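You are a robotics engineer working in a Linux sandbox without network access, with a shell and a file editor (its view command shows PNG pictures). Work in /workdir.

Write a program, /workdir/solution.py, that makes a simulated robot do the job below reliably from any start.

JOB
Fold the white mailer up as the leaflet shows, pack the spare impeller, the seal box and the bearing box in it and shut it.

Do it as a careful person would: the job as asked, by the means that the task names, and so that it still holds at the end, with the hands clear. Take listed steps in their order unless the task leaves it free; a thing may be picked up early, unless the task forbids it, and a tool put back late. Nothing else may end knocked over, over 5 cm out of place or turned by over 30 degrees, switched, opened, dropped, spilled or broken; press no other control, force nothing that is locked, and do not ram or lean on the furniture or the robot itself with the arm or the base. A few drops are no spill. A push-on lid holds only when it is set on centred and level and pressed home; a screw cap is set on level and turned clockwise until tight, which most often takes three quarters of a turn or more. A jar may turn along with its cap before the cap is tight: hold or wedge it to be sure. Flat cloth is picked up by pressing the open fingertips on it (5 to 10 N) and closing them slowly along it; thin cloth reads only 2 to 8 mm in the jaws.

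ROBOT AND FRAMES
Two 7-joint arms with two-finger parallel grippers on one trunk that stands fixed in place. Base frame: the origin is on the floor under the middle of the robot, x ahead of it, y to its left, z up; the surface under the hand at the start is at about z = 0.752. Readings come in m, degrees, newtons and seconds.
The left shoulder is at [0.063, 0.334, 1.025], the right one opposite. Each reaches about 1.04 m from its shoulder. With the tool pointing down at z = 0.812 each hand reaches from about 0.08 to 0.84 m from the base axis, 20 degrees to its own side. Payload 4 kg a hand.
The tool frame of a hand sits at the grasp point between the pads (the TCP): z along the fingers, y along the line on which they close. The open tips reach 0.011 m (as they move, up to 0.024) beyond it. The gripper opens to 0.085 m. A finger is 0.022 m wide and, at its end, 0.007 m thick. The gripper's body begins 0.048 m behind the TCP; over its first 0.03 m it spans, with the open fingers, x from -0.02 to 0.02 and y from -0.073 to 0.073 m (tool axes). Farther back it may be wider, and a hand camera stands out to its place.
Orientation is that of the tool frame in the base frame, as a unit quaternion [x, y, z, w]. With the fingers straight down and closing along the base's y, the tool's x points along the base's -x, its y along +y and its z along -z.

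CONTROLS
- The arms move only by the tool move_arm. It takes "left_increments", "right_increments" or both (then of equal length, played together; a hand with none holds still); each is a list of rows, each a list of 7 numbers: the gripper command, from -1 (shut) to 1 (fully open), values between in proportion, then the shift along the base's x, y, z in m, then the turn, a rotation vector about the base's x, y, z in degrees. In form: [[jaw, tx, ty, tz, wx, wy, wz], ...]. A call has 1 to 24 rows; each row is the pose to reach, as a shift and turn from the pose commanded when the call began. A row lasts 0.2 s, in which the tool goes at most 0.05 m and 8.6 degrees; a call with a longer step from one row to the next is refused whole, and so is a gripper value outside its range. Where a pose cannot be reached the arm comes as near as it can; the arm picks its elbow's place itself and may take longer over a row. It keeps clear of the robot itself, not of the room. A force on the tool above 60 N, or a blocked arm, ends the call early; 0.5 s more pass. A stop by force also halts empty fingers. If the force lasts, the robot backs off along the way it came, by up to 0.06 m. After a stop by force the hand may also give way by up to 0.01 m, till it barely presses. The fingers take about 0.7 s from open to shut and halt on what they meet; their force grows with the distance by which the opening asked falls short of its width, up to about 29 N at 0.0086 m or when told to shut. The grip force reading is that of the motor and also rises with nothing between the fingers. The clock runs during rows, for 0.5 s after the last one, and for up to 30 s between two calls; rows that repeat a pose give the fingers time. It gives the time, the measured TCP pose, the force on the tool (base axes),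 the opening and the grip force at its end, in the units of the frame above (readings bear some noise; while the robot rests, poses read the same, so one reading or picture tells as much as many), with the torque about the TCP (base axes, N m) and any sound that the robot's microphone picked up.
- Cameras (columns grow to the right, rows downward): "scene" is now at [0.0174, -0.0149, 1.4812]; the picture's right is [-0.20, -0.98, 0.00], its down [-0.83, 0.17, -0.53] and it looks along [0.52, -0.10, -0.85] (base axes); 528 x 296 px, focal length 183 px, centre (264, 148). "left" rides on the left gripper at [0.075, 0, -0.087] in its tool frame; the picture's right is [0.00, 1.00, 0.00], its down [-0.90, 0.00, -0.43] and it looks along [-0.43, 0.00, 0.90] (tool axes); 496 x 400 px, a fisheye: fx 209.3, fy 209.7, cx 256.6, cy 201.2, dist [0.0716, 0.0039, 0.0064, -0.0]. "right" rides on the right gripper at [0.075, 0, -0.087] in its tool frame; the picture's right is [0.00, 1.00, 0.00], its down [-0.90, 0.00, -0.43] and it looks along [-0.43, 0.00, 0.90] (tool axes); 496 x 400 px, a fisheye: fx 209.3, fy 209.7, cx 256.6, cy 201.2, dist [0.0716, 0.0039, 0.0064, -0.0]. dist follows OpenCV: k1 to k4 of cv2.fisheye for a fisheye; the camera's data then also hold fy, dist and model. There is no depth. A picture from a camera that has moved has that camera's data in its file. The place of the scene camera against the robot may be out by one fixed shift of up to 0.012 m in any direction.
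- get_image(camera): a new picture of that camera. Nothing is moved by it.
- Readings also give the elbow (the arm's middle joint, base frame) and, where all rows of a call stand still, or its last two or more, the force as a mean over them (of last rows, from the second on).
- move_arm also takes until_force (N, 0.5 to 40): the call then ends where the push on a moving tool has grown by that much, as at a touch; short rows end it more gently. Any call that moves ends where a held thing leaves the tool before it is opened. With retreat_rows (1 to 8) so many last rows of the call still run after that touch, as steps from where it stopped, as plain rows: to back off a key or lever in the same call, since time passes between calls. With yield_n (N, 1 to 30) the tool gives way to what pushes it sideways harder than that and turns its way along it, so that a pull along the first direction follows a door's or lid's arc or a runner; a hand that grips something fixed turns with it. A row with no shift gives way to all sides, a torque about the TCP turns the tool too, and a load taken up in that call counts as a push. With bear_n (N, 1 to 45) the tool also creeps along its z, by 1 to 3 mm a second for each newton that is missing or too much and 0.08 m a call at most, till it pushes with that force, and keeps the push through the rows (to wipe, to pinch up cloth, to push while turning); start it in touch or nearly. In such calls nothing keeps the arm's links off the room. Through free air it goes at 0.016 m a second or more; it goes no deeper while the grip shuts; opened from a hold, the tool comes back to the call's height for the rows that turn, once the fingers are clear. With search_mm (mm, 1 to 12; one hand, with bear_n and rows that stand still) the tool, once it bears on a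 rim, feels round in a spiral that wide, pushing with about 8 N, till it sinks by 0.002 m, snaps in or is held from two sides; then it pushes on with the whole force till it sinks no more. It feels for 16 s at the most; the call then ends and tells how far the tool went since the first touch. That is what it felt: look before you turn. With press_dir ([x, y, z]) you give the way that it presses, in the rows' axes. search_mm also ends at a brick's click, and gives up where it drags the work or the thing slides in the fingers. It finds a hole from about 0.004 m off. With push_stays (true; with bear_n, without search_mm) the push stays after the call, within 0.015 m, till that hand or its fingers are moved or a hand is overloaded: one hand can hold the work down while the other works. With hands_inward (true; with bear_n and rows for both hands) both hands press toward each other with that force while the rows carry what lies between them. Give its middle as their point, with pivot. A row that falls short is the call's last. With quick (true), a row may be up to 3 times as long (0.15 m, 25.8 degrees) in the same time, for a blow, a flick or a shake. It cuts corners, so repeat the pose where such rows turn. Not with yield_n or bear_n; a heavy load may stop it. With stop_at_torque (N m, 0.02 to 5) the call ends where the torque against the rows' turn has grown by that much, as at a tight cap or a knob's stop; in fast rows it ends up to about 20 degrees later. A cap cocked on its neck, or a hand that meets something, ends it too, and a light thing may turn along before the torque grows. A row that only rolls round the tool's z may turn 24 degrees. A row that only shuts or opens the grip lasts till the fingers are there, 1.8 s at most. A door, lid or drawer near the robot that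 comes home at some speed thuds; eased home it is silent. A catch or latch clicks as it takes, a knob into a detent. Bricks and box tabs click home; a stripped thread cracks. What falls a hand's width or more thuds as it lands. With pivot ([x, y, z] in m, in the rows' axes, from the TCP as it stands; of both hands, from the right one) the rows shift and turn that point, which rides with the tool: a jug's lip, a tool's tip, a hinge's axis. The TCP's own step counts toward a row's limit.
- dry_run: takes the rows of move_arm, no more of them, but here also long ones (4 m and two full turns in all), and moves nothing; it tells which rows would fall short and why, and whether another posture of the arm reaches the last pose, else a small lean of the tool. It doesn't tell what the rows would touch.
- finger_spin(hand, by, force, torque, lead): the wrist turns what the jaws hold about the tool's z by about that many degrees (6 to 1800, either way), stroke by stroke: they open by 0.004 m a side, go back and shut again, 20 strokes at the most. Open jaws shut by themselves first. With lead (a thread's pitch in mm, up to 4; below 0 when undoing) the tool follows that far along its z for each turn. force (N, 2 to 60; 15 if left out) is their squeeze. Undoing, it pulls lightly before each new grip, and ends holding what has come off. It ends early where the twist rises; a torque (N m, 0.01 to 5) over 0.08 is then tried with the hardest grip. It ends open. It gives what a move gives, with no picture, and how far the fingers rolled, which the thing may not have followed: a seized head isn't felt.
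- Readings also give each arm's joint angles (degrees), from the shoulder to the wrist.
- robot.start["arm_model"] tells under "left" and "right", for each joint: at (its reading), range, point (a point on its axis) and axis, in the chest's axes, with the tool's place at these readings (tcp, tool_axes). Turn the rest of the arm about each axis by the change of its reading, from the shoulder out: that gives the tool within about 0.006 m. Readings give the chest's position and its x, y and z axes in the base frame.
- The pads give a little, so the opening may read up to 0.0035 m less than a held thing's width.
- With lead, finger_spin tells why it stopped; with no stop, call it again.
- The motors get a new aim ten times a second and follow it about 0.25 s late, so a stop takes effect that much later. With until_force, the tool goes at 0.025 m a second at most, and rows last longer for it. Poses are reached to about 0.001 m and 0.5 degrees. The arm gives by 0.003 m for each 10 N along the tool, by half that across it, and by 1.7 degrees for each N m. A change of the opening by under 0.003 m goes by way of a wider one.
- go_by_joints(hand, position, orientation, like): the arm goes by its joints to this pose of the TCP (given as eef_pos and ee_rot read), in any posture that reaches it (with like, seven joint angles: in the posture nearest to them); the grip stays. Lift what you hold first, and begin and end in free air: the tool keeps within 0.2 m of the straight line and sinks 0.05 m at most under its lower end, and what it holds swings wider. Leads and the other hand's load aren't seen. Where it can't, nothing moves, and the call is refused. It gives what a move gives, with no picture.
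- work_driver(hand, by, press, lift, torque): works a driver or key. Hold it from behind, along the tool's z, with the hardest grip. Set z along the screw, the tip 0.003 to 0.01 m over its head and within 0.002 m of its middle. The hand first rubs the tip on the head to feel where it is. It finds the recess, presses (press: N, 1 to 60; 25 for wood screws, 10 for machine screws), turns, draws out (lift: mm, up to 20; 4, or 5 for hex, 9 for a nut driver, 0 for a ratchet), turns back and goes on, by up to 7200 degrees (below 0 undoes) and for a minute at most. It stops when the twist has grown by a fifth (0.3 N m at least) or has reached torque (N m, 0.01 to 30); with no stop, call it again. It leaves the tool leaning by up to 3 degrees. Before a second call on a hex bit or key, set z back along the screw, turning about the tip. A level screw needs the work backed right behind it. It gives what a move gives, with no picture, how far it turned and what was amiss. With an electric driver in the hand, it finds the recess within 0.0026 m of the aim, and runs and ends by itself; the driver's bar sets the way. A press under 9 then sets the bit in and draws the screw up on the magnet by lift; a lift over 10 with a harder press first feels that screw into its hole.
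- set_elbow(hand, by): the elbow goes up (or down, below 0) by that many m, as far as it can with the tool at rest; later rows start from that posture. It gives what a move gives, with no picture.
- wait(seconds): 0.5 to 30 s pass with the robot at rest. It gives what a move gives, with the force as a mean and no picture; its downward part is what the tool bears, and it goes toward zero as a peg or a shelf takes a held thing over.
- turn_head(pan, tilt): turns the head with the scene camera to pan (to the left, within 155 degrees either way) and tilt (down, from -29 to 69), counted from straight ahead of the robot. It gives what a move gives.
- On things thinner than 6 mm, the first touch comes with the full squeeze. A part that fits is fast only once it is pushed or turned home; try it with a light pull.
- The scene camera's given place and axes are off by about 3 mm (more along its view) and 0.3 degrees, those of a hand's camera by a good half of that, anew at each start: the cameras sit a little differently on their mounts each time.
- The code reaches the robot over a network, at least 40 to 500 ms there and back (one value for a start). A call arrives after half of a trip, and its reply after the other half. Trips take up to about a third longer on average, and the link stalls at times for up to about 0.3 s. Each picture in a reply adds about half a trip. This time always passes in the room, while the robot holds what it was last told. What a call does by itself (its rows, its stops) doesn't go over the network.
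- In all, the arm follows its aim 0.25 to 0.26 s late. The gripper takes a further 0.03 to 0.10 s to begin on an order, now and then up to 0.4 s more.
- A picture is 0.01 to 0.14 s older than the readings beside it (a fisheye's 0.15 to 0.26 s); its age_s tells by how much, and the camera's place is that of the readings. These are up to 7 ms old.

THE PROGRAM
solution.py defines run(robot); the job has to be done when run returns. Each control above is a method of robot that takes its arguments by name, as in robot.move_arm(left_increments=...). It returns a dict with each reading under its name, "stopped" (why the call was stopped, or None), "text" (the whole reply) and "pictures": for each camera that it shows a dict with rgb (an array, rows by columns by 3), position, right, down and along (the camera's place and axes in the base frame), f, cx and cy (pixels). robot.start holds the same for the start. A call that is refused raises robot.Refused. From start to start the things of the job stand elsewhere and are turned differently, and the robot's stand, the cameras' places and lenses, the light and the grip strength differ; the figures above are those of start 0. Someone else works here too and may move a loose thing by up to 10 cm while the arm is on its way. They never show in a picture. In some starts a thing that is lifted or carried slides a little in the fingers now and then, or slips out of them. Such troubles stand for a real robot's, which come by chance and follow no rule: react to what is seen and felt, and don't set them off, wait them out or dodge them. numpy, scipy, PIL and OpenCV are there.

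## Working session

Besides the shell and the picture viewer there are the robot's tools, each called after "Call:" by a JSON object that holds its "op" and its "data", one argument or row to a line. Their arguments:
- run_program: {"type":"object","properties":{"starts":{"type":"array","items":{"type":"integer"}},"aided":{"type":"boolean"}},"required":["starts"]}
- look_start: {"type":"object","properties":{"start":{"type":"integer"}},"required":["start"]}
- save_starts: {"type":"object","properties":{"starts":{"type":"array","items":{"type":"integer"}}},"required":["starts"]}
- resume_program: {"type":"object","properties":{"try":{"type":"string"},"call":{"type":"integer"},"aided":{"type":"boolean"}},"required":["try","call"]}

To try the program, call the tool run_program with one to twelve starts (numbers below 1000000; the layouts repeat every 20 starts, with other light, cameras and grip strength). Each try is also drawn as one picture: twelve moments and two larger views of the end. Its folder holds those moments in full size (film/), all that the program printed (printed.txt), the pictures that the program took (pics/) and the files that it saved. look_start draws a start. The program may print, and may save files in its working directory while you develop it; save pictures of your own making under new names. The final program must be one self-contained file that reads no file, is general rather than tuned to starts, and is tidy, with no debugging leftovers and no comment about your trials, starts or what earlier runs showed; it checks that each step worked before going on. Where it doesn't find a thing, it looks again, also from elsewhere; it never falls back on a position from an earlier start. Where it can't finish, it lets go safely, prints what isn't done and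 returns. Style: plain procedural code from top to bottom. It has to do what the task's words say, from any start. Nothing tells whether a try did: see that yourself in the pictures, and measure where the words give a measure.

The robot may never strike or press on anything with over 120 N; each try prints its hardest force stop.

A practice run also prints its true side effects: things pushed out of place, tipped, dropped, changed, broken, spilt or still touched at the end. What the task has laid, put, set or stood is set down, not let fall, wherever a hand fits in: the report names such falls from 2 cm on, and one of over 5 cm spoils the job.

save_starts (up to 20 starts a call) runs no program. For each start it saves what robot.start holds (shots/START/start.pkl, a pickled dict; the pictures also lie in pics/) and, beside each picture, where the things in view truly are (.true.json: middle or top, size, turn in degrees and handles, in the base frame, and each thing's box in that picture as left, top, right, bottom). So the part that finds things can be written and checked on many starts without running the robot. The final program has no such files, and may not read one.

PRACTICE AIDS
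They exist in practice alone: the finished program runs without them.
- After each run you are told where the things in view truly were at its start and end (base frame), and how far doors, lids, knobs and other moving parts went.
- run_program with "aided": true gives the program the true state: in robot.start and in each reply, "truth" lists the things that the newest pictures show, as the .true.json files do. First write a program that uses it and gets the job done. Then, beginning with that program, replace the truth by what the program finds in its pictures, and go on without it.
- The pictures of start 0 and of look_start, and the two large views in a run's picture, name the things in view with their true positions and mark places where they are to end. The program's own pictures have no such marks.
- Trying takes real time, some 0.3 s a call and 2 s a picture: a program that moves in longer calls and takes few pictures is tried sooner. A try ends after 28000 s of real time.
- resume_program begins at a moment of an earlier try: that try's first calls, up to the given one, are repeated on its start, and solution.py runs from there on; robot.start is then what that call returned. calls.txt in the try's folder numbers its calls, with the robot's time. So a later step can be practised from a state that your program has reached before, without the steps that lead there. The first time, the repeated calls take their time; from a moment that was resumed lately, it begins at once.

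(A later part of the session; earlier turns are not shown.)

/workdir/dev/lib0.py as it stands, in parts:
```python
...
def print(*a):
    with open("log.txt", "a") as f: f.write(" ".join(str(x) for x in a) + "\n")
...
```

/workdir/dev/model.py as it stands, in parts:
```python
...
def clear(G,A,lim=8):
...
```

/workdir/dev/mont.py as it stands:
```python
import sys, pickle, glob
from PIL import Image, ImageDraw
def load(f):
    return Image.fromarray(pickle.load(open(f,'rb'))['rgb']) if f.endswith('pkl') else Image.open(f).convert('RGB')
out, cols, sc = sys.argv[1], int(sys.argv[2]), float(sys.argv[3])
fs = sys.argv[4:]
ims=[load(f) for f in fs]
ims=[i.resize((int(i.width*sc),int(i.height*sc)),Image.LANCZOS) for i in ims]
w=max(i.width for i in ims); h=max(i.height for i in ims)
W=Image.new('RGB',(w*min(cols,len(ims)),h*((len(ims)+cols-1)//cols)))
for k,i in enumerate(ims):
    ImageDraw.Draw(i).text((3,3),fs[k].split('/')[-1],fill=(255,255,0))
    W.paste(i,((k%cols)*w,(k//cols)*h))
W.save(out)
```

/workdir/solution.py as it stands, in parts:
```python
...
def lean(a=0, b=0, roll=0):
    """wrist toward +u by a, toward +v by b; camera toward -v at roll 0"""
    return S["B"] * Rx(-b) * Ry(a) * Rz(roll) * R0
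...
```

```bash
cd /workdir; cat dev/model.py; cat dev/cam.py; cat dev/show.sh; cat dev/e5.py
```

```text
import numpy as np, pickle, cv2
from scipy.spatial.transform import Rotation as Rot
AM = pickle.load(open('/workdir/shots/0/start.pkl','rb'))['arm_model']
CHEST = np.array([0,0,1.0247])
def fk(h, q):
    m=AM[h]; R=np.eye(3); t=np.zeros(3); pts=[]; axs=[]
    for i in range(7):
        p=np.array(m['point'][i]); a=np.array(m['axis'][i]); a=a/np.linalg.norm(a)
        pts.append(R@p+t+CHEST); axs.append(R@a)
        Ri=Rot.from_rotvec(a*np.radians(q[i]-m['at'][i])).as_matrix()
        t=R@(p-Ri@p)+t; R=R@Ri
    return R@np.array(m['tcp'])+t+CHEST, R@np.array(m['tool_axes']).T, np.array(pts), np.array(axs)
def ik(h,p,R,q0,it=60):
    q=np.array(q0,float); rng=np.array(AM[h]['range'])
    for _ in range(it):
        P,M,pts,ax=fk(h,q)
        e=np.r_[p-P,0.3*Rot.from_matrix(R@M.T).as_rotvec()]
        if np.linalg.norm(e)<1e-4: break
        J=np.vstack([np.cross(ax,P-pts).T,0.3*ax.T])
        dq=np.degrees(J.T@np.linalg.solve(J@J.T+1e-4*np.eye(6),e))
        q=np.clip(q+dq*min(1,10/np.abs(dq).max()),rng[:,0],rng[:,1])
    return q,np.linalg.norm(e),pts

# gripper as boxes (tool frame, mm): (centre, half sizes, rotation about x)
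def link(a,b,hw,hx):
    a=np.array(a,float);b=np.array(b,float);d=b-a;L=np.linalg.norm(d);z=np.array([0,d[0],d[1]])/L
    x=np.array([1.,0,0]); return (np.r_[0,(a+b)/2],np.array([hx,hw,L/2+hw*0.5]),np.c_[x,np.cross(z,x),z])
def gripper(gap):
    B={}; I=np.eye(3)
    dy=gap/2-5.0; dz=np.sqrt(57.1**2-dy**2); ang=np.arctan2(37.6,43)-np.arctan2(dy,dz)
    for s,n in((1,'+'),(-1,'-')):
        k=np.array([30.6,54.9-138.6]); of=k+np.array([31.5*np.cos(ang)+4.1*np.sin(ang),31.5*np.sin(ang)-4.1*np.cos(ang)])
        inf=k+[dy,dz]; ik_=np.array([12.7,61.4-138.6]); ij=ik_+[dy,dz]; pad=inf+[-22,32.4]
        m=lambda p:(s*p[0],p[1])
        B['pad'+n]=(np.array([0,s*(gap/2+3.5),pad[1]]),np.array([11,3.5,18.75]),I)
        B['fin'+n]=link(m(inf),m(ij+[2,5]),6,13.5)
        B['out'+n]=link(m(of),m(inf),5.5,13.5)
        B['okn'+n]=link(m(k),m(of),6,11)
        B['ikn'+n]=link(m(ik_),m(ij),6,19.5)
    B['palm']=(np.array([0,0,-80.]),np.array([15,30,20.]),I)
    B['base']=(np.array([0,0,-130.]),np.array([37.5,37.5,32.]),I)
    B['wrist']=(np.array([0,0,-230.]),np.array([40,40,70.]),I)
    B['cam']=(np.array([81,0,-100.]),np.array([13,13,11.]),Rot.from_euler('y',-25.5,degrees=True).as_matrix())
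    B['box']=(np.array([-44,0,-101.]),np.array([13,18,19.]),I)
    B['vis']=(np.array([55,0,-153.]),np.array([22,45,12.]),I)
    return B
def place(B,p,R): return {n:(p+R@c,h,R@M) for n,(c,h,M) in B.items()}
def boxdist(b,P):
    c,h,M=b; q=np.abs((P-c)@M)-h
    return np.linalg.norm(np.maximum(q,0),axis=-1)+np.minimum(q.max(-1),0)
def corners(b):
    c,h,M=b; return np.array([c+M@(h*[i,j,k]) for i in(-1,1) for j in(-1,1) for k in(-1,1)])
def edgepts(b,n=9):
    C=corners(b); out=[]
    for i in range(8):
        for k in (1,2,4):
            if not i&k: out.append(np.linspace(C[i],C[i|k],n))
    return np.vstack(out)

def mir(P): return [(-u,v) for u,v in P][::-1]
EAR=[(90,55),(134,55),(138,59),(138,109),(113,122.5),(90,124)]
WING=[(81.5,127.5),(100,131),(118,141),(135,155),(148.5,170),(148.5,196),(81.5,219.5)]
PAN={'floor':(None,None,None,[(-93.3,-51.4),(93.3,-51.4),(93.3,51.4),(-93.3,51.4)]),
 'fw':('floor',(0,-51.4),(-1,0),[(-90,-126),(90,-126),(90,-51.4),(-90,-51.4)]),
 'bw':('floor',(0,51.4),(1,0),[(-90,51.4),(90,51.4),(90,125.8),(-90,125.8)]),
 'lid':('bw',(0,125.8),(1,0),[(-82.5,125.8),(82.5,125.8),(82.5,225.5),(-82.5,225.5)]),
 'tf':('lid',(0,225.5),(1,0),[(-78,225.5),(78,225.5),(78,275),(72,289),(58,295),(-58,295),(-72,289),(-78,275)])}
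for s,n in((1,'r'),(-1,'l')):
    f=(lambda P:P) if s>0 else mir
    PAN[n+'be']=('bw',(90*s,0),(0,-s),f(EAR)); PAN[n+'fe']=('fw',(90*s,0),(0,-s),f([(u,-v) for u,v in EAR]))
    PAN[n+'ow']=('floor',(93.4*s,0),(0,-s),f([(93.4,-53.5),(168,-53.5),(168,53.5),(93.4,53.5)]))
    PAN[n+'wt']=(n+'ow',(168*s,0),(0,-s),f([(168,-49),(175,-49),(175,49),(168,49)]))
    PAN[n+'iw']=(n+'wt',(175*s,0),(0,-s),f([(175,-49),(248.5,-46),(248.5,46),(175,49)]))
    PAN[n+'lw']=('lid',(81.5*s,0),(0,-s),f(WING))
def frames(A):
    F={}
    for n,(par,piv,ax,poly) in PAN.items():
        if par is None: F[n]=(np.eye(3),np.array([0,0,1.35])); continue
        R,t=F[par]; p=np.r_[piv,0.]; Ri=Rot.from_rotvec(np.r_[ax,0.]*np.radians(A.get(n,0))).as_matrix()
        F[n]=(R@Ri,R@(p-Ri@p)+t)
    return F
def _samp(poly,d=3):
    P=np.array(poly,np.float32); out=[np.linspace(P[i],P[(i+1)%len(P)],int(np.linalg.norm(P[i]-P[(i+1)%len(P)])/1.5)+2) for i in range(len(P))]
    g=np.array([(u,v) for u in np.arange(P[:,0].min(),P[:,0].max(),d) for v in np.arange(P[:,1].min(),P[:,1].max(),d) if cv2.pointPolygonTest(P,(float(u),float(v)),False)>0])
    Q=np.vstack(out+[g]); return np.c_[Q,np.zeros(len(Q))]
SAMP={n:_samp(v[3]) for n,v in PAN.items()}
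def cardpts(A):
    F=frames(A); return {n:SAMP[n]@F[n][0].T+F[n][1] for n in PAN}
def clear(G,A,lim=8):
    out={}
    for n,P in cardpts(A).items():
        for k,b in G.items():
            d=boxdist(b,P).min()-1.35
            if d<lim and d<out.get(n,(99,))[0]: out[n]=(round(d,1),k)
    d,k=min((corners(b)[:,2].min(),k) for k,b in G.items())
    if d<lim: out['table']=(round(d,1),k)
    return out
def handgap(G1,G2):
    return min((round(min(boxdist(b,edgepts(a)).min(),boxdist(a,edgepts(b)).min()),1),k,l) for k,a in G1.items() for l,b in G2.items())
def draw(A,Gs,views=((0,0),(90,0),(0,90),(-35,30)),size=400,sc=0.85,centre=(0,20,90)):
    F=frames(A); ims=[]
    polys=[(np.c_[np.array(v[3]),np.zeros(len(v[3]))]@F[n][0].T+F[n][1],(235,235,235)) for n,v in PAN.items()]
    for G,col in zip(Gs,((200,120,60),(60,120,220))):
        for b in G.values():
            C=corners(b)
            for f in((0,1,3,2),(4,5,7,6),(0,1,5,4),(2,3,7,6),(0,2,6,4),(1,3,7,5)): polys.append((C[list(f)],col))
    for az,el in views:
        M=(Rot.from_euler('x',el,degrees=True)*Rot.from_euler('z',-az,degrees=True)).as_matrix()
        im=np.full((size,size,3),(90,140,90),np.uint8); zb=np.full((size,size),1e9); yy,xx=np.mgrid[:size,:size]
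        for P,col in polys:
            Q=(P-centre)@M.T; q=np.c_[size/2+Q[:,0]*sc,size/2-Q[:,2]*sc,Q[:,1]]
            n=np.cross(q[1]-q[0],q[2]-q[0]); n/=np.linalg.norm(n)+1e-9
            m=np.zeros((size,size),np.uint8); pi=np.round(q[:,:2]).astype(np.int32); cv2.fillPoly(m,[pi],1); cv2.polylines(m,[pi],True,2)
            z=np.clip(q[0,2]-(n[0]*(xx-q[0,0])+n[1]*(yy-q[0,1]))/(n[2] if abs(n[2])>1e-3 else 1e-3),q[:,2].min(),q[:,2].max())-(m==2)*1.0
            k=(m>0)&(z<zb); zb[k]=z[k]; im[k]=np.array(col)*(0.55+0.45*abs(n[2])); im[k&(m==2)]=(20,20,20)
        ims.append(im)
    return np.hstack(ims)
import numpy as np, cv2, pickle
def project(pic, P):
    d = np.asarray(P, float) - pic["position"]
    x, y, z = d @ pic["right"], d @ pic["down"], d @ pic["along"]
    if "dist" in pic:
        r = np.hypot(x, y) + 1e-9
        t = np.arctan2(r, z)
        k = pic["dist"]
        td = t * (1 + k[0] * t**2 + k[1] * t**4 + k[2] * t**6 + k[3] * t**8)
        return np.stack([pic["cx"] + pic["f"] * td * x / r, pic["cy"] + pic["fy"] * td * y / r], -1)
    z = np.maximum(z, 1e-6)
    return np.stack([pic["cx"] + pic["f"] * x / z, pic["cy"] + pic["f"] * y / z], -1)
def ortho(pic, c, yaw, z, u0,u1,v0,v1,res):
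    a=np.radians(yaw); U=np.array([np.cos(a),np.sin(a),0]); V=np.array([-np.sin(a),np.cos(a),0])
    uu,vv=np.meshgrid(np.arange(u0,u1,res),np.arange(v1,v0,-res))
    P=np.array([c[0],c[1],z])+uu[...,None]*U+vv[...,None]*V
    q=project(pic,P).astype(np.float32)
    return cv2.remap(pic["rgb"],q[...,0],q[...,1],cv2.INTER_CUBIC)
#!/bin/bash
# show.sh [cols scale]: log of the newest run and a montage of its pictures
cd /workdir; date +%H:%M; d=$(ls -d runs/* | tail -1); echo $d; cat $d/log.txt; tail -5 $d/printed.txt; ls $d/*.pkl >/dev/null 2>&1 && python3 dev/mont.py /tmp/m.png ${1:-3} ${2:-1} $d/*.pkl
def run(robot):
    begin(robot)
    setbox([.416,-.087], -96.6)
    go(left=(np.array([0.4,0.25,1.0]),DOWN,-1), right=[down([0,40,200],lean(),1),down([0,40,10],lean(),1)]); snap("scene")
    go(right=down([0,40,-1],lean(),1), v=0.004); rep("press")
    setbox([.43,0], -90)
    go(right=down([0,40,-1],lean(),1), v=0.012, w=3); rep("drag")
    go(right=down([0,40,40],lean(),1)); rep("up")
    m=S["T"]["white mailer"]; print(m, S["T"].get("back wall"))
    setbox(m["centre"], m["yaw"])
    RH=lean(25,20); RL=lean(); U=-25
    go(right=[down([15,38,40],RH),down([15,38,8],RH)], left=[against([U,-130,200],RL,(0,1,0)),against([U,-130,6],RL,(0,1,0))])
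    go(right=down([15,38,-9],RH), left=against([U,-128,-2],RL,(0,1,0)), v=0.004); rep("press")
    play({"left":rel("left",[0,0,0],4)}, bear_n=15, press_dir=dirw([0,1,0])); rep("bear")
    p,R,g=S["left"]["p"],S["left"]["R"],-1
    play({"left":[(p+S["B"].apply([0,74.6*(1-cosd(t)),74.6*sind(t)])/1000,R,g) for t in np.arange(3,55,3)]}, bear_n=15, press_dir=dirw([0,1,0])); rep("lift")
    go(left=rel("left",[0,-45,0]), right=rel("right",[0,0,3])); rep("off")
    RL=lean(-20,-10); U=-55
    def at(th, r=60):
        n=np.array([0,sind(th),cosd(th)])
        return against(np.array([U,-51.4-r*cosd(th),1.35+r*sind(th)])-1.35*n, RL, n)
    go(left=[against([U,-135,50],RL,(0,1,0)),against([U,-130,22],RL,(0,1,0))]); rep("under")
    go(left=[at(t) for t in np.arange(30,136,7.5)]); rep("135"); snap("scene"); snap("right")
    go(left=[at(t) for t in np.arange(120,59,-15)]); rep("rel"); wait(3)
    go(left=[at(t) for t in np.arange(75,136,15)]); rep("135"); wait(20)
    go(left=[at(t) for t in np.arange(120,59,-15)]); rep("rel"); wait(3)
    go(left=[at(t) for t in list(np.arange(75,136,15))+[140]]); rep("140"); 
    go(left=[at(t) for t in np.arange(120,59,-15)]); rep("rel")
    go(left=[at(t) for t in list(np.arange(75,136,15))+[145]]); rep("145"); 
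    go(left=[at(t) for t in np.arange(120,59,-15)]); rep("rel"); wait(20)
    snap("scene")
```

View /workdir/start0/pics/000_scene.png

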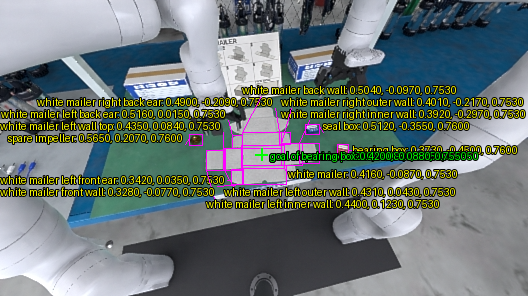

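```bash
cd /workdir; ls shots/0 shots/0/pics; python3 - <<'E'
import pickle, json, glob, numpy as np, cv2
ims=[]
for s in range(20):
    st=pickle.load(open(f'shots/{s}/start.pkl','rb'))
    f=[x for x in glob.glob(f'shots/{s}/pics/*scene*.true.json')][0]
    T=json.load(open(f))
    if s==0: print(type(T), list(st.keys())); print(T if isinstance(T,dict) else T[:3])
    ims.append(st['pictures']['scene']['rgb'][20:260,100:430])
M=np.vstack([np.hstack(ims[i*5:i*5+5]) for i in range(4)])
cv2.imwrite('/tmp/m.png',M[...,::-1])
E
```

```text
shots/0:
pics
start.pkl

shots/0/pics:
000_left.json
000_left.png
000_left.true.json
000_right.json
000_right.png
000_right.true.json
000_scene.json
000_scene.png
000_scene.true.json
<class 'dict'> ['stopped', 'text', 't', 'left_eef_pos', 'left_ee_rot', 'left_ft_force', 'left_wrist_torque', 'left_finger_gap', 'left_gripper_force', 'left_joint angles', 'left_elbow', 'right_eef_pos', 'right_ee_rot', 'right_ft_force', 'right_wrist_torque', 'right_finger_gap', 'right_gripper_force', 'right_joint angles', 'right_elbow', 'chest position', 'chest axes', 'head pan, tilt', 'pictures', 'arm_model']
{'time_s': 0.0, 'things': [{'name': 'white mailer', 'centre': [0.416, -0.087, 0.753], 'size': [0.186, 0.103, 0.003], 'yaw': -97.0, 'tilt': 0, 'foot_top_z': [0.752, 0.755], 'box': [241, 145, 284, 168]}, {'name': 'spare impeller', 'centre': [0.565, 0.207, 0.76], 'size': [0.056, 0.056, 0.016], 'yaw': -132.0, 'tilt': 0, 'foot_top_z': [0.752, 0.768], 'box': [189, 134, 202, 145]}, {'name': 'white mailer inside', 'top': [0.42, -0.088, 0.755], 'size': [0.142, 0.076], 'yaw': -97.0}, {'name': 'seal box', 'centre': [0.512, -0.355, 0.76], 'size': [0.056, 0.042, 0.016], 'yaw': 89.0, 'tilt': 0, 'foot_top_z': [0.752, 0.768], 'box': [305, 124, 319, 134]}, {'name': 'bearing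 box', 'centre': [0.373, -0.45, 0.76], 'size': [0.044, 0.044, 0.016], 'yaw': 63.0, 'tilt': 0, 'foot_top_z': [0.752, 0.768], 'box': [337, 144, 348, 155]}, {'name': 'white mailer left front ear', 'centre': [0.342, 0.035, 0.753], 'handles': [[0.347, 0.051, 0.753]], 'moves': 'turns', 'axis': [0.99, -0.11, 0.0], 'pivot': [0.337, 0.013, 0.753], 'now': -0.0, 'shut_open': [90.0, 0.0], 'box': [231, 169, 243, 184]}, {'name': 'white mailer left outer wall', 'centre': [0.431, 0.043, 0.753], 'moves': 'turns', 'axis': [0.99, -0.11, 0.0], 'pivot': [0.426, 0.006, 0.753], 'now': -0.0, 'shut_open': [90.0, 0.0], 'box': [224, 148, 242, 170]}, {'name': 'white mailer left wall top', 'centre': [0.435, 0.084, 0.753], 'moves': 'turns', 'axis': [0.99, -0.11, 0.0], 'pivot': [0.435, 0.08, 0.753], 'now': 0.0, 'shut_open': [90.0, 0.0], 'box': [223, 149, 225, 169]}, {'name': 'white mailer left inner wall', 'centre': [0.44, 0.123, 0.753], 'handles': [[0.443, 0.153, 0.753]], 'moves': 'turns', 'axis': [0.99, -0.11, 0.0], 'pivot': [0.436, 0.087, 0.753], 'now': 0.0, 'shut_open': [90.0, 0.0], 'box': [206, 150, 223, 170]}, {'name': 'white mailer front wall', 'centre': [0.328, -0.077, 0.753], 'moves': 'turns', 'axis': [0.11, 0.99, 0.0], 'pivot': [0.365, -0.081, 0.753], 'now': -0.0, 'shut_open': [90.0, 0.0], 'box': [242, 165, 286, 184]}, {'name': 'white mailer right inner wall', 'centre': [0.392, -0.297, 0.753], 'handles': [[0.388, -0.327, 0.753]], 'moves': 'turns', 'axis': [-0.99, 0.11, 0.0], 'pivot': [0.396, -0.261, 0.753], 'now': 0.0, 'shut_open': [90.0, 0.0], 'box': [299, 143, 319, 163]}, {'name': 'white mailer left back ear', 'centre': [0.516, 0.015, 0.753], 'handles': [[0.514, 0.032, 0.753]], 'moves': 'turns', 'axis': [0.99, -0.11, 0.0], 'pivot': [0.515, -0.008, 0.753], 'now': 0.0, 'shut_open': [90.0, 0.0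], 'box': [232, 135, 242, 148]}, {'name': 'white mailer right wall top', 'centre': [0.396, -0.258, 0.753], 'moves': 'turns', 'axis': [-0.99, 0.11, 0.0], 'pivot': [0.397, -0.254, 0.753], 'now': 0.0, 'shut_open': [90.0, 0.0]}, {'name': 'white mailer right outer wall', 'centre': [0.401, -0.217, 0.753], 'moves': 'turns', 'axis': [-0.99, 0.11, 0.0], 'pivot': [0.405, -0.18, 0.753], 'now': -0.0, 'shut_open': [90.0, 0.0], 'box': [281, 143, 302, 165]}, {'name': 'white mailer right back ear', 'centre': [0.49, -0.209, 0.753], 'handles': [[0.484, -0.225, 0.753]], 'moves': 'turns', 'axis': [-0.99, 0.11, 0.0], 'pivot': [0.495, -0.187, 0.753], 'now': 0.0, 'shut_open': [90.0, 0.0], 'box': [279, 132, 290, 144]}, {'name': 'white mailer back wall', 'centre': [0.504, -0.097, 0.753], 'moves': 'turns', 'axis': [-0.11, -0.99, 0.0], 'pivot': [0.467, -0.093, 0.753], 'now': -0.0, 'shut_open': [90.0, 0.0], 'box': [242, 132, 281, 148]}]}
```

View /tmp/m.png

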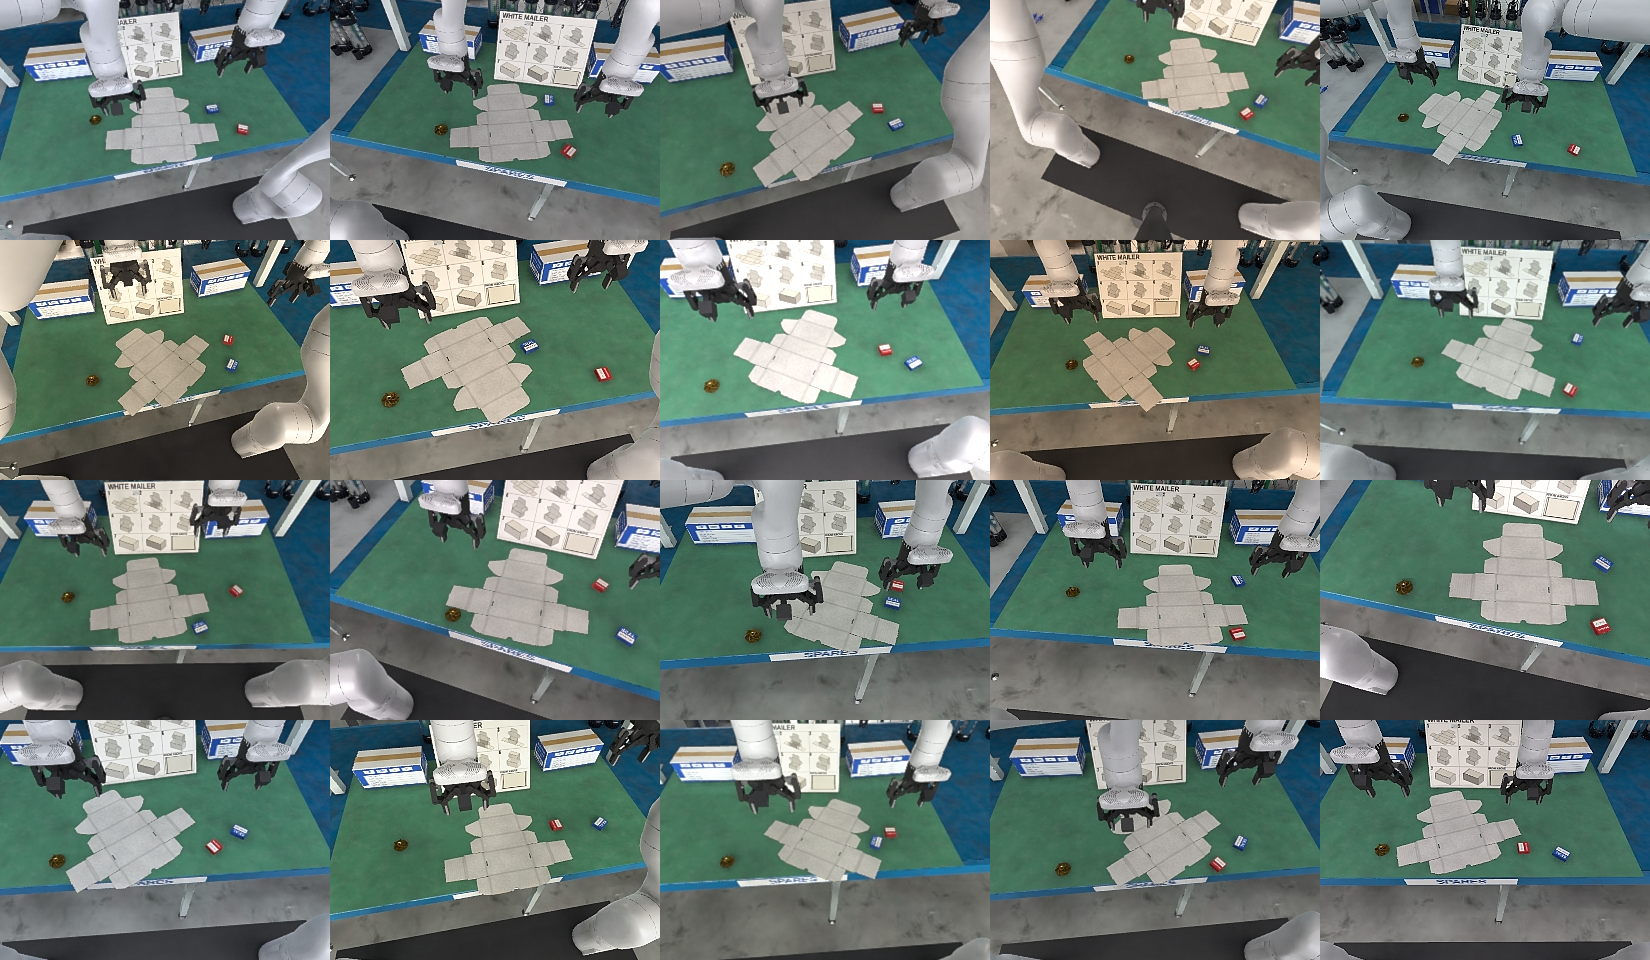

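```bash
cd /workdir; python3 - <<'E'
import pickle, json, glob, numpy as np
np.set_printoptions(precision=3,suppress=True,linewidth=200)
for s in range(20):
    st=pickle.load(open(f'shots/{s}/start.pkl','rb'))
    T={t['name']:t for t in json.load(open(f'shots/{s}/pics/000_scene.true.json'))['things']}
    m=T['white mailer']
    print(s,m['centre'][:2],m['yaw'],[T[n]['centre'][:2] if n in T else None for n in('spare impeller','seal box','bearing box')],'L',np.round(st['left_joint angles']).astype(int),'R',np.round(st['right_joint angles']).astype(int))
AM=st['arm_model']
for h in AM: print(h,AM[h]['range']); print(np.array(AM[h]['point'])); print(np.array(AM[h]['axis']))
E
ls runs; cat runs/012*/calls.txt | head -20
```

```text
0 [0.416, -0.087] -97.0 [[0.565, 0.207], [0.512, -0.355], [0.373, -0.45]] L [ 39  17  -5  87   2  75 136] R [120 -36  83  95  35  90 141]
1 [0.539, 0.052] -72.0 [[0.495, 0.339], [0.755, -0.086], [0.498, -0.179]] L [-11  26 -36  89  16  71 152] R [-12  32 -48  85  25  74 142]
2 [0.362, -0.067] -66.0 [[0.325, 0.27], [0.332, -0.424], [0.429, -0.382]] L [ 52  23   8  88  -3  70 137] R [  -1   34   36   76  -20   76 -143]
3 [0.528, 0.012] -63.0 [[0.566, 0.364], [0.543, -0.288], [0.456, -0.238]] L [-10  30 -47  76  21  83 145] R [-28  27 -55  93  23  72 149]
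4 [0.562, 0.16] -21.0 [[0.534, 0.51], [0.481, -0.08], [0.47, -0.339]] L [-39  46 -81  81  46  89 142] R [ 21  27 -22  81  10  73 137]
5 [0.42, -0.129] -58.0 [[0.445, 0.202], [0.374, -0.418], [0.517, -0.461]] L [ 37  44   3  34  -2 102 145] R [ -14   27   28   81  -13   74 -138]
6 [0.564, -0.017] 110.0 [[0.407, 0.263], [0.532, -0.24], [0.368, -0.459]] L [  1  23 -42  82  16  81 137] R [  29   25   53   85  -20   80 -156]
7 [0.448, 0.058] -119.0 [[0.394, 0.364], [0.401, -0.405], [0.473, -0.311]] L [ -2  14 -32  88   8  80 149] R [-34  35 -72  92  34  78 138]
8 [0.5, 0.117] -143.0 [[0.524, 0.335], [0.558, -0.285], [0.481, -0.222]] L [ -7  27 -38  79  17  79 149] R [-23  34 -60  88  30  76 140]
9 [0.511, -0.027] -113.0 [[0.512, 0.314], [0.674, -0.404], [0.405, -0.321]] L [  5  34 -35  71  19  81 141] R [  30   26   54   87  -21   78 -154]
10 [0.38, 0.057] -81.0 [[0.453, 0.419], [0.3, -0.147], [0.473, -0.325]] L [-21  27 -48  92  21  71 149] R [ -3  31 -40  74  20  82 144]
11 [0.48, 0.093] -85.0 [[0.386, 0.295], [0.481, -0.277], [0.672, -0.181]] L [-32  27 -60  91  24  76 149] R [-26  32 -60  90  29  74 141]
12 [0.571, -0.079] -115.0 [[0.501, 0.196], [0.603, -0.322], [0.692, -0.365]] L [ 38  18  -7  86   2  76 135] R [-28  27 -54  93  23  72 149]
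13 [0.544, -0.064] -83.0 [[0.631, 0.398], [0.749, -0.306], [0.477, -0.266]] L [ -7  27 -38  79  17  79 149] R [-30  42 -62  78  36  82 149]
14 [0.436, -0.028] -81.0 [[0.352, 0.368], [0.596, -0.29], [0.35, -0.283]] L [  0  16 -33  85   9  82 147] R [-26  33 -67  81  30  85 140]
15 [0.465, 0.067] -59.0 [[0.418, 0.339], [0.494, -0.325], [0.435, -0.219]] L [ -1  16 -33  87   8  80 148] R [-33  34 -70  90  32  79 139]
16 [0.38, -0.139] -89.0 [[0.522, 0.282], [0.483, -0.567], [0.51, -0.374]] L [ 48  21   2  74  -1  85 134] R [  11   24   52   77  -19   88 -140]
17 [0.559, -0.032] -120.0 [[0.512, 0.337], [0.563, -0.266], [0.612, -0.338]] L [ 17  22 -22  74   8  86 142] R [-32  40 -62  81  35  80 149]
18 [0.478, -0.096] -60.0 [[0.404, 0.302], [0.456, -0.386], [0.37, -0.273]] L [ 40  19  -5  87   2  74 135] R [-40  33 -80  85  32  89 141]
19 [0.544, 0.091] -72.0 [[0.502, 0.395], [0.477, -0.303], [0.504, -0.16]] L [ -8  18 -25  83   8  80 162] R [  4  34 -33  76  18  75 142]
left [[-175.0, 175.0], [-126.0, 126.0], [-175.0, 175.0], [2.0, 145.0], [-175.0, 175.0], [-117.0, 117.0], [-175.0, 175.0]]
[[ 0.06   0.33  -0.128]
 [ 0.059  0.335  0.   ]
 [ 0.124  0.35   0.2  ]
 [ 0.187  0.353  0.401]
 [ 0.381  0.285  0.367]
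 [ 0.481  0.254  0.349]
 [ 0.481  0.253  0.182]]
[[ 0.     0.    -1.   ]
 [-0.135  0.991  0.   ]
 [ 0.31   0.042  0.95 ]
 [ 0.278  0.951 -0.133]
 [ 0.94  -0.298 -0.166]
 [ 0.302  0.953  0.   ]
 [ 0.     0.    -1.   ]]
right [[-175.0, 175.0], [-126.0, 126.0], [-175.0, 175.0], [2.0, 145.0], [-175.0, 175.0], [-117.0, 117.0], [-175.0, 175.0]]
[[ 0.06  -0.33  -0.128]
 [ 0.06  -0.335  0.   ]
 [ 0.177 -0.333  0.175]
 [ 0.29  -0.319  0.352]
 [ 0.447 -0.191  0.3  ]
 [ 0.528 -0.129  0.273]
 [ 0.528 -0.128  0.106]]
[[ 0.     0.     1.   ]
 [-0.074  0.997  0.   ]
 [-0.554 -0.041 -0.832]
 [-0.516  0.801  0.304]
 [-0.766 -0.59   0.256]
 [-0.611  0.792 -0.   ]
 [-0.001 -0.     1.   ]]
002_start0
003_start0
004_start0
005_start0
006_start0
007_start0
008_start0
009_start0
010_start0
011_start0
012_start0
1 3.1 s move_arm
2 3.4 s get_image
3 4.9 s move_arm
4 6.8 s move_arm
5 7.8 s move_arm
6 11.4 s move_arm
7 13.2 s move_arm
8 14.8 s move_arm
9 19.2 s move_arm
10 20.2 s move_arm
11 22.0 s move_arm
12 25.8 s move_arm
13 26.1 s get_image
14 26.6 s get_image
15 28.5 s move_arm
16 32.3 s wait
17 34.1 s move_arm
18 54.9 s wait
19 56.7 s move_arm
20 60.5 s wait
```

```bash
cd /workdir; cat > dev/lib1.py <<'E'
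import numpy as np, cv2, pickle
from scipy.spatial.transform import Rotation as Rot
np.set_printoptions(precision=1, suppress=True, linewidth=160)
HANDS = ("left", "right")
DOWN = Rot.from_quat([0, 1, 0, 0])
TABLE = 752.0
S = {}
def print(*a):
    with open("log.txt", "a") as f: f.write(" ".join(str(x) for x in a) + "\n")
def fm(v, k=1): return "(" + ",".join("%.*f" % (k, x) for x in v) + ")"
sind = lambda a: np.sin(np.radians(a))
cosd = lambda a: np.cos(np.radians(a))
def turn(p, a):
    p = np.array(p, float); x, y = p[..., 0].copy(), p[..., 1].copy()
    p[..., 0] = x * cosd(a) - y * sind(a); p[..., 1] = x * sind(a) + y * cosd(a)
    return p
def setbox(x, y, yaw): S["box"] = np.array([x, y, yaw], float)
def W(p): return turn(p, S["box"][2]) + [S["box"][0], S["box"][1], TABLE]
def Binv(p): return turn(np.array(p) - [S["box"][0], S["box"][1], TABLE], -S["box"][2])
def dirw(d):
    d = turn(d, S["box"][2]); return [float(x) for x in d / np.linalg.norm(d)]
def tiplen(gap): return (np.sqrt(57.1**2 - (gap / 2 - 5.0) ** 2) - 43) * 0.94 + 11
def rot(q): return Rot.from_rotvec([-q[4], q[3], 0], degrees=True) * Rot.from_euler("z", q[5], degrees=True) * DOWN
def tcp(q): return q[:3] - rot(q).apply([0, 0, tiplen(q[6])])
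def P(p, lean=(0, 0), roll=0, gap=0, n=None, off=None):
    """tips' middle at p (box frame); n: the foremost corner along n is level with p; roll 0: camera to -v"""
    q = np.r_[W(p), turn(lean, S["box"][2]), roll + S["box"][2] + 90, gap]
    if n is not None:
        n = np.array(dirw(n)); t = rot(q).inv().apply(n)
        q[:3] -= n * (11 * abs(t[0]) + (7 + gap / 2) * abs(t[1]))
    if off is not None: q[:3] -= rot(q).apply(off)
    return q
DN = (0, 0, -1)
def measured(h):
    r = S["r"]; R = Rot.from_quat(r[h + "_ee_rot"]); gap = max(0.0, r[h + "_finger_gap"] * 1000)
    up = -R.apply([0, 0, 1]); lean = up[:2] / (np.hypot(*up[:2]) + 1e-9) * np.degrees(np.arccos(np.clip(up[2], -1, 1)))
    psi = (Rot.from_rotvec([-lean[1], lean[0], 0], degrees=True).inv() * R * DOWN.inv()).as_rotvec(degrees=True)[2]
    s = 1 if h == "left" else -1
    near = S[h][5] if h in S else s * (145 - r[h + "_joint angles"][6])
    psi += 360 * round((near - psi) / 360)
    return np.r_[np.array(r[h + "_eef_pos"]) * 1000 + R.apply([0, 0, tiplen(gap)]), lean, psi, min(gap, 85)]
def sync(h):
    q = measured(h)
    if h in S:
        q[:3] += rot(q).apply([0, 0, tiplen(S[h][6]) - tiplen(q[6])]); q[6] = S[h][6]
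    S[h] = q
def note(r):
    S["r"] = dict(S.get("r", {}), **{k: v for k, v in r.items() if k != "truth"})
    S["T"] = {t["name"].replace("white mailer ", ""): t for t in (r.get("truth") or [])}
def begin(robot):
    S.clear(); S["robot"] = robot; S["n"] = 0; note(robot.start); S["unsure"] = set(HANDS)
    for h in HANDS: sync(h)
    setbox(450, 0, -90)
def truebox():
    m = S["T"]["white mailer"]; setbox(m["centre"][0] * 1000, m["centre"][1] * 1000, m["yaw"])
def rep(tag="", show=HANDS):
    r = S["r"]; s = "%-7s" % tag
    for h in show:
        q = measured(h)
        s += " %s%sF%s" % (h[0].upper(), fm(Binv(q[:3]), 0), fm(turn(r[h + "_ft_force"], -S["box"][2]), 0))
        if q[6] > 0.5: s += "g%.1f" % q[6]
    T = S["T"]
    if T:
        m = T.get("white mailer")
        s += " | " + ("%s y%.0f t%.0f " % (fm(Binv(np.array(m["centre"]) * 1000), 0), m["yaw"], m["tilt"]) if m else "") + " ".join("%s=%.0f" % ("".join(w[0] for w in n.split()) if n != "lid" else n, t["now"]) for n, t in sorted(T.items()) if abs(t.get("now", 0)) > 0.6)
    print(s + " #%d" % S.get("calls", 0))
def called(): S["calls"] = S.get("calls", 0) + 1
def snap(cam, name=None):
    r = S["robot"].get_image(camera=cam); called()
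    p = r["pictures"][cam]; S["n"] += 1; note(r)
    pickle.dump(dict(p, truth=r.get("truth"), r={k: v for k, v in S["r"].items() if k not in ("pictures", "truth")}), open("%03d_%s_%s.pkl" % (S["n"], name or "", cam), "wb"))
    return p
def after(r):
    note(r); called()
    extra = [l for l in r["text"].split("\n") if not l.startswith(("t:", "left", "right", "chest", "head", "stops so far", "stopped"))]
    with open("full.txt", "a") as f: f.write("%d %.1f %s %s\n" % (S["calls"], r["t"], fm(r["left_joint angles"], 0), fm(r["right_joint angles"], 0)))
    if extra: print("   TEXT", extra)
    if r["stopped"]: print("   STOP", r["stopped"])
def go(v=45, w=8, hold=0, **kw):
    tg = {h: np.atleast_2d(kw.pop(h)) for h in HANDS if h in kw}
    path = {h: [S[h]] for h in tg}
    for i in range(max(len(t) for t in tg.values())):
        nx = {h: t[min(i, len(t) - 1)] for h, t in tg.items()}
        n = 1
        for h in tg:
            d = nx[h] - path[h][-1]; ang = np.hypot(*d[3:5]) * 1.0 + abs(d[5]) if np.hypot(*d[3:5]) > 0.5 and np.hypot(*nx[h][3:5]) + np.hypot(*path[h][-1][3:5]) > 60 else np.linalg.norm(d[3:6]) * 1.05
            n = max(n, int(np.ceil((np.linalg.norm(d[:3]) + 0.4 * np.hypot(*d[3:5])) / v)), int(np.ceil(ang / w)))
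        for h in tg: path[h] += list(np.linspace(path[h][-1], nx[h], n + 1)[1:])
    path = {h: L[1:] + [L[-1]] * hold for h, L in path.items()}
    for i in range(0, len(next(iter(path.values()))), 24):
        a = {h + "_increments": [[float(q[6] / 42.5 - 1)] + [float(x) for x in (tcp(q) - tcp(S[h])) / 1000] + [float(x) for x in (rot(q) * rot(S[h]).inv()).as_rotvec(degrees=True)] for q in L[i:i + 24]] for h, L in path.items()}
        r = S["robot"].move_arm(**a, **kw); after(r)
        for h, L in path.items():
            S[h] = L[i:i + 24][-1]
            err = np.linalg.norm(tcp(S[h]) - np.array(r[h + "_eef_pos"]) * 1000)
            if r["stopped"] or kw.get("bear_n") or err > 16:
                if not kw.get("bear_n"): print("   resync", h, "%.0f" % err, fm(r[h + "_joint angles"], 0))
                sync(h); S["unsure"].add(h)
            elif h in S["unsure"] and np.linalg.norm(r[h + "_ft_force"]) < 3 and S[h][2] > TABLE + 15:
                if err > 1.5: sync(h)
                S["unsure"].discard(h)
        if r["stopped"]: break
    return r
def joints(h, q, like=(-10, 30, -50, 88, 22, 76)):
    s = 1 if h == "left" else -1
    r = S["robot"].go_by_joints(hand=h, position=[float(x) for x in tcp(q) / 1000], orientation=[float(x) for x in rot(q).as_quat()], like=list(like) + [float(np.clip(145 - s * q[5], -170, 170))])
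    after(r); g = S[h][6]; S[h] = np.array(q); S[h][:3] += rot(q).apply([0, 0, tiplen(g) - tiplen(q[6])]); S[h][6] = g; S["unsure"].discard(h)
def wait(s, tag="wait"):
    after(S["robot"].wait(seconds=s)); rep(tag)
def rel(h, d, gap=None):
    q = S[h].copy(); q[:3] += turn(d, S["box"][2])
    if gap is not None: q[6] = gap
    return q
def ang(n): return S["T"].get(n, {}).get("now")
def press(h, f, d=DN, rows=4):
    return go(**{h: S[h]}, hold=rows - 1, bear_n=f, press_dir=dirw(d), push_stays=True)
E
cat > dev/e6.py <<'E'
def run(robot):
    begin(robot); truebox(); rep("start")
    joints("left", P([-150,-62,150])); joints("right", P([150,62,150])); rep("home")
    def cage(c, z): return dict(left=P([-138-7-c,-53.5-11-c,z]), right=P([138+7+c,53.5+11+c,z]))
    go(**cage(7,8)); go(**cage(7,-1),v=5); rep("down"); go(**cage(0.5,-1),v=4); rep("in")
    setbox(450,0,-90); go(**cage(0.5,-1),v=10,w=3); rep("moved")
    go(**cage(5,3)); go(**cage(5,120)); snap("scene"); rep("up"); truebox()
    U=-25; H=(25,20)
    go(right=[P([15,38,60],H,n=DN),P([15,38,5],H,n=DN)], left=[P([U,-131,120],n=(0,1,0)),P([U,-131,6],n=(0,1,0))])
    press("right",32); rep("press")
    go(left=P([U,-128,-2],n=(0,1,0)), v=5); 
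    go(left=S["left"],hold=3,bear_n=15,press_dir=dirw([0,1,0])); rep("bear")
    go(left=[rel("left",[0,74.6*(1-cosd(t)),74.6*sind(t)]) for t in np.arange(3,55,3)], bear_n=15, press_dir=dirw([0,1,0])); rep("lift")
    def at(th, r=60):
        n=np.array([0,sind(th),cosd(th)]); k=np.clip((th-54)/60,0,1)
        return P(np.array([U-25*k,-51.4-r*cosd(th),1.35+r*sind(th)])-1.35*n,(-20*k,-10*k),n=n)
    go(left=[at(62,70),at(70,66)]+[at(t) for t in np.arange(80,136,9)]); rep("134")
    for t in (140,144,148,152):
        go(left=at(t),v=4); rep(str(t))
    snap("scene"); snap("right")
    wait(15)
    go(left=[at(t) for t in np.arange(140,69,-10)]); rep("rel"); wait(3)
    go(left=[rel("left",[0,0,80]),P([-200,0,200])],right=[rel("right",[0,0,30]),P([150,0,150])]); snap("scene"); rep("end")
E
cat dev/lib1.py dev/e6.py > solution.py
```

```text
(no output)
```

Call:
{"op": "run_program", "data": {
  "starts": [14],
  "aided": true
}}

```text
start 14: the program ran to its end; ended at 53 s after 26 calls; force stops 0; side effects: none; picture: runs/013_start14/film.png
truly, at the start (base frame, m): white mailer middle [0.436, -0.028, 0.753], turned -81.0 degrees; spare impeller middle [0.352, 0.368, 0.76], turned 37.0 degrees; white mailer inside top [0.44, -0.027, 0.755], turned -81.0 degrees; seal box middle [0.596, -0.29, 0.76], turned -121.0 degrees; bearing box middle [0.35, -0.283, 0.76], turned 121.0 degrees; white mailer right inner wall middle [0.469, -0.237, 0.753], turned to 0.0 degrees (shut 90.0, open 0.0); white mailer right wall top middle [0.463, -0.197, 0.753], turned to 0.0 degrees (shut 90.0, open 0.0); white mailer right outer wall middle [0.457, -0.157, 0.753], turned to -0.0 degrees (shut 90.0, open 0.0); white mailer right back ear middle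 [0.54, -0.125, 0.753], turned to 0.0 degrees (shut 90.0, open 0.0); white mailer left wall top middle [0.409, 0.142, 0.753], turned to 0.0 degrees (shut 90.0, open 0.0); white mailer left inner wall middle [0.403, 0.181, 0.753], turned to 0.0 degrees (shut 90.0, open 0.0); white mailer left outer wall middle [0.416, 0.102, 0.753], turned to -0.0 degrees (shut 90.0, open 0.0); white mailer right front ear middle [0.367, -0.153, 0.753], turned to -0.0 degrees (shut 90.0, open 0.0); white mailer left back ear middle [0.505, 0.097, 0.753], turned to 0.0 degrees (shut 90.0, open 0.0); white mailer right lid wing middle [0.626, -0.109, 0.753], turned to 0.0 degrees (shut 90.0, open 0.0); white mailer left front ear middle [0.332, 0.07, 0.753], turned to -0.0 degrees (shut 90.0, open 0.0)
truly, at the end (base frame, m): white mailer middle [0.454, 0.0, 0.754], turned -91.0 degrees; spare impeller middle [0.352, 0.368, 0.76], turned 37.0 degrees; white mailer inside top [0.458, 0.0, 0.755], turned -91.0 degrees; seal box middle [0.596, -0.29, 0.76], turned -121.0 degrees; bearing box middle [0.35, -0.283, 0.76], turned 121.0 degrees; white mailer right front ear middle [0.393, -0.11, 0.789], turned to -16.8 degrees (shut 90.0, open 0.0); white mailer right wall top middle [0.45, -0.172, 0.754], turned to 0.0 degrees (shut 90.0, open 0.0); white mailer right outer wall middle [0.451, -0.131, 0.754], turned to 0.4 degrees (shut 90.0, open 0.0); white mailer right inner wall middle [0.45, -0.212, 0.754], turned to 0.0 degrees (shut 90.0, open 0.0); white mailer right back ear middle [0.539, -0.115, 0.754], turned to 0.1 degrees (shut 90.0, open 0.0); white mailer front wall middle [0.402, 0.001, 0.791], turned to 88.7 degrees (shut 90.0, open 0.0); white mailer left front ear middle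 [0.398, 0.113, 0.789], turned to -16.8 degrees (shut 90.0, open 0.0); white mailer left inner wall middle [0.459, 0.212, 0.754], turned to -0.0 degrees (shut 90.0, open 0.0); white mailer left wall top middle [0.458, 0.172, 0.754], turned to -0.0 degrees (shut 90.0, open 0.0); white mailer left outer wall middle [0.457, 0.131, 0.754], turned to 0.3 degrees (shut 90.0, open 0.0); white mailer back wall middle [0.543, -0.002, 0.754], turned to 0.0 degrees (shut 90.0, open 0.0)
truly, parts that move: white mailer right inner wall turns from 90 (shut) to 0 (open) degrees: 0 at the start, 0 to 0 on the way, 0 at the end; white mailer right wall top turns from 90 (shut) to 0 (open) degrees: 0 at the start, 0 to 0 on the way, 0 at the end; white mailer right outer wall turns from 90 (shut) to 0 (open) degrees: -0 at the start, -0 to 0.8 on the way, 0.4 at the end; white mailer right back ear turns from 90 (shut) to 0 (open) degrees: 0 at the start, 0 to 0.1 on the way, 0.1 at the end; white mailer left wall top turns from 90 (shut) to 0 (open) degrees: 0 at the start, 0 to 0 on the way, -0 at the end; white mailer left inner wall turns from 90 (shut) to 0 (open) degrees: 0 at the start, 0 to 0 on the way, -0 at the end; white mailer left outer wall turns from 90 (shut) to 0 (open) degrees: -0 at the start, -0 to 0.7 on the way, 0.3 at the end; white mailer right front ear turns from 90 (shut) to 0 (open) degrees: -0 at the start, -33.7 to -0 on the way, -16.8 at the end
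```

```bash
cd /workdir; dev/show.sh 2 1; cat $(ls -d runs/* | tail -1)/full.txt
```

```text
17:12
runs/013_start14
start   L(-187,25,313)F(-0,-0,-0)g84.9 R(206,26,288)F(-0,-0,0)g85.0 | (0,0,1) y-81 t0  #0
home    L(-150,-62,163)F(-1,-0,-0)g84.9 R(149,62,163)F(0,-0,0)g85.0 | (0,0,1) y-81 t0  #2
down    L(-152,-72,-0)F(-0,-0,4) R(153,71,-0)F(-1,0,1) | (0,0,1) y-81 t0  #4
in      L(-145,-66,-0)F(-1,-1,3) R(145,65,-0)F(0,2,3) | (0,0,1) y-81 t0  #5
moved   L(-145,-65,-0)F(1,-2,4) R(145,65,0)F(2,-0,3) | (2,-0,2) y-90 t0  #6
up      L(-150,-70,120)F(0,-1,-1) R(150,70,119)F(-0,-0,-1) | (2,-0,2) y-90 t0  #9
press   L(-25,-143,6)F(-0,1,0) R(16,38,6)F(8,-7,30) | (0,0,1) y-90 t0  #11
bear    L(-24,-137,-0)F(-1,-14,8) R(16,38,6)F(8,-6,31) | (0,0,1) y-90 t0  #13
lift    L(-26,-106,59)F(-3,-9,7) R(16,40,6)F(6,-4,31) | (-1,3,1) y-91 t0 fw=50 low=1 row=1 #14
134     L(-49,-13,49)F(1,-4,1) R(16,41,6)F(6,-4,32) | (-1,3,3) y-91 t2 bw=2 fw=134 #15
140     L(-49,-9,47)F(-0,-5,2) R(16,41,6)F(6,-3,31) | (-1,3,3) y-91 t1 bw=1 fw=138 lfe=-6 rfe=-6 #16
144     L(-49,-6,44)F(-1,-8,3) R(16,41,6)F(7,-3,30) | (-1,3,2) y-91 t1 bw=1 fw=142 lfe=-12 rfe=-12 #17
148     L(-49,-4,40)F(-1,-10,5) R(16,41,6)F(6,-3,30) | (-1,3,2) y-91 t0 fw=144 lfe=-20 rfe=-20 #18
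152     L(-49,-2,37)F(-1,-11,6) R(15,41,6)F(6,-2,31) | (-1,3,2) y-91 t0 fw=148 lfe=-28 rfe=-28 #19
wait    L(-50,1,37)F(-2,-8,5) R(15,42,6)F(5,-2,30) | (-2,4,2) y-91 t0 fw=148 lfe=-34 rfe=-34 #22
rel     L(-31,-78,53)F(1,-0,0) R(15,42,6)F(5,-2,31) | (-2,4,1) y-91 t0 fw=89 lfe=-17 rfe=-17 #23
wait    L(-31,-78,53)F(-0,0,-0) R(15,42,6)F(5,-3,30) | (-2,4,1) y-91 t0 fw=89 lfe=-17 rfe=-17 #24
   resync right 17 (-5,32,-44,101,26,58,130)
end     L(-199,0,199)F(1,0,-1) R(150,-0,133)F(1,0,-0) | (-2,4,2) y-91 t0 fw=89 lfe=-17 rfe=-17 #26
1 2.2 (12,20,-33,111,13,53,120) (-26,33,-67,81,30,86,140)
2 4.0 (11,20,-33,111,13,53,120) (-7,38,-44,87,28,66,146)
3 5.5 (22,35,-22,122,28,27,105) (-3,50,-37,94,38,49,139)
4 6.5 (23,36,-21,123,29,26,105) (-3,51,-36,95,38,48,139)
5 7.8 (23,37,-21,121,28,27,105) (-2,50,-36,96,38,47,137)
6 9.6 (12,38,-25,119,32,30,120) (2,50,-34,96,36,46,128)
7 10.4 (11,37,-25,120,32,29,119) (1,49,-34,95,36,47,129)
8 11.7 (1,24,-38,113,20,49,130) (-3,40,-41,89,29,62,135)
10 14.1 (32,39,-28,115,32,34,98) (-6,66,-50,79,16,57,146)
11 15.5 (32,39,-28,115,32,33,98) (-7,67,-50,79,16,56,147)
12 16.6 (32,40,-27,115,33,33,98) (-7,67,-50,79,16,56,147)
13 18.0 (30,41,-28,114,32,34,100) (-7,67,-50,79,16,56,147)
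14 22.2 (24,36,-34,108,27,45,108) (-7,67,-50,79,16,56,147)
15 24.7 (3,36,-34,121,36,11,117) (-7,67,-50,79,16,56,147)
16 25.7 (3,37,-34,120,36,11,117) (-7,67,-50,79,16,56,147)
17 26.8 (3,37,-34,120,37,11,117) (-7,67,-50,79,16,56,147)
18 27.8 (3,38,-33,120,37,11,117) (-7,67,-50,79,16,56,147)
19 28.8 (3,38,-33,119,37,11,118) (-7,67,-50,79,16,56,147)
22 44.8 (3,38,-33,119,37,10,118) (-7,67,-50,79,16,56,147)
23 47.0 (19,35,-33,113,30,34,109) (-7,67,-50,79,16,56,147)
24 50.7 (19,35,-33,113,30,34,109) (-7,67,-50,79,16,56,147)
25 52.9 (-12,24,-44,97,18,66,144) (-5,32,-44,101,26,58,130)
```

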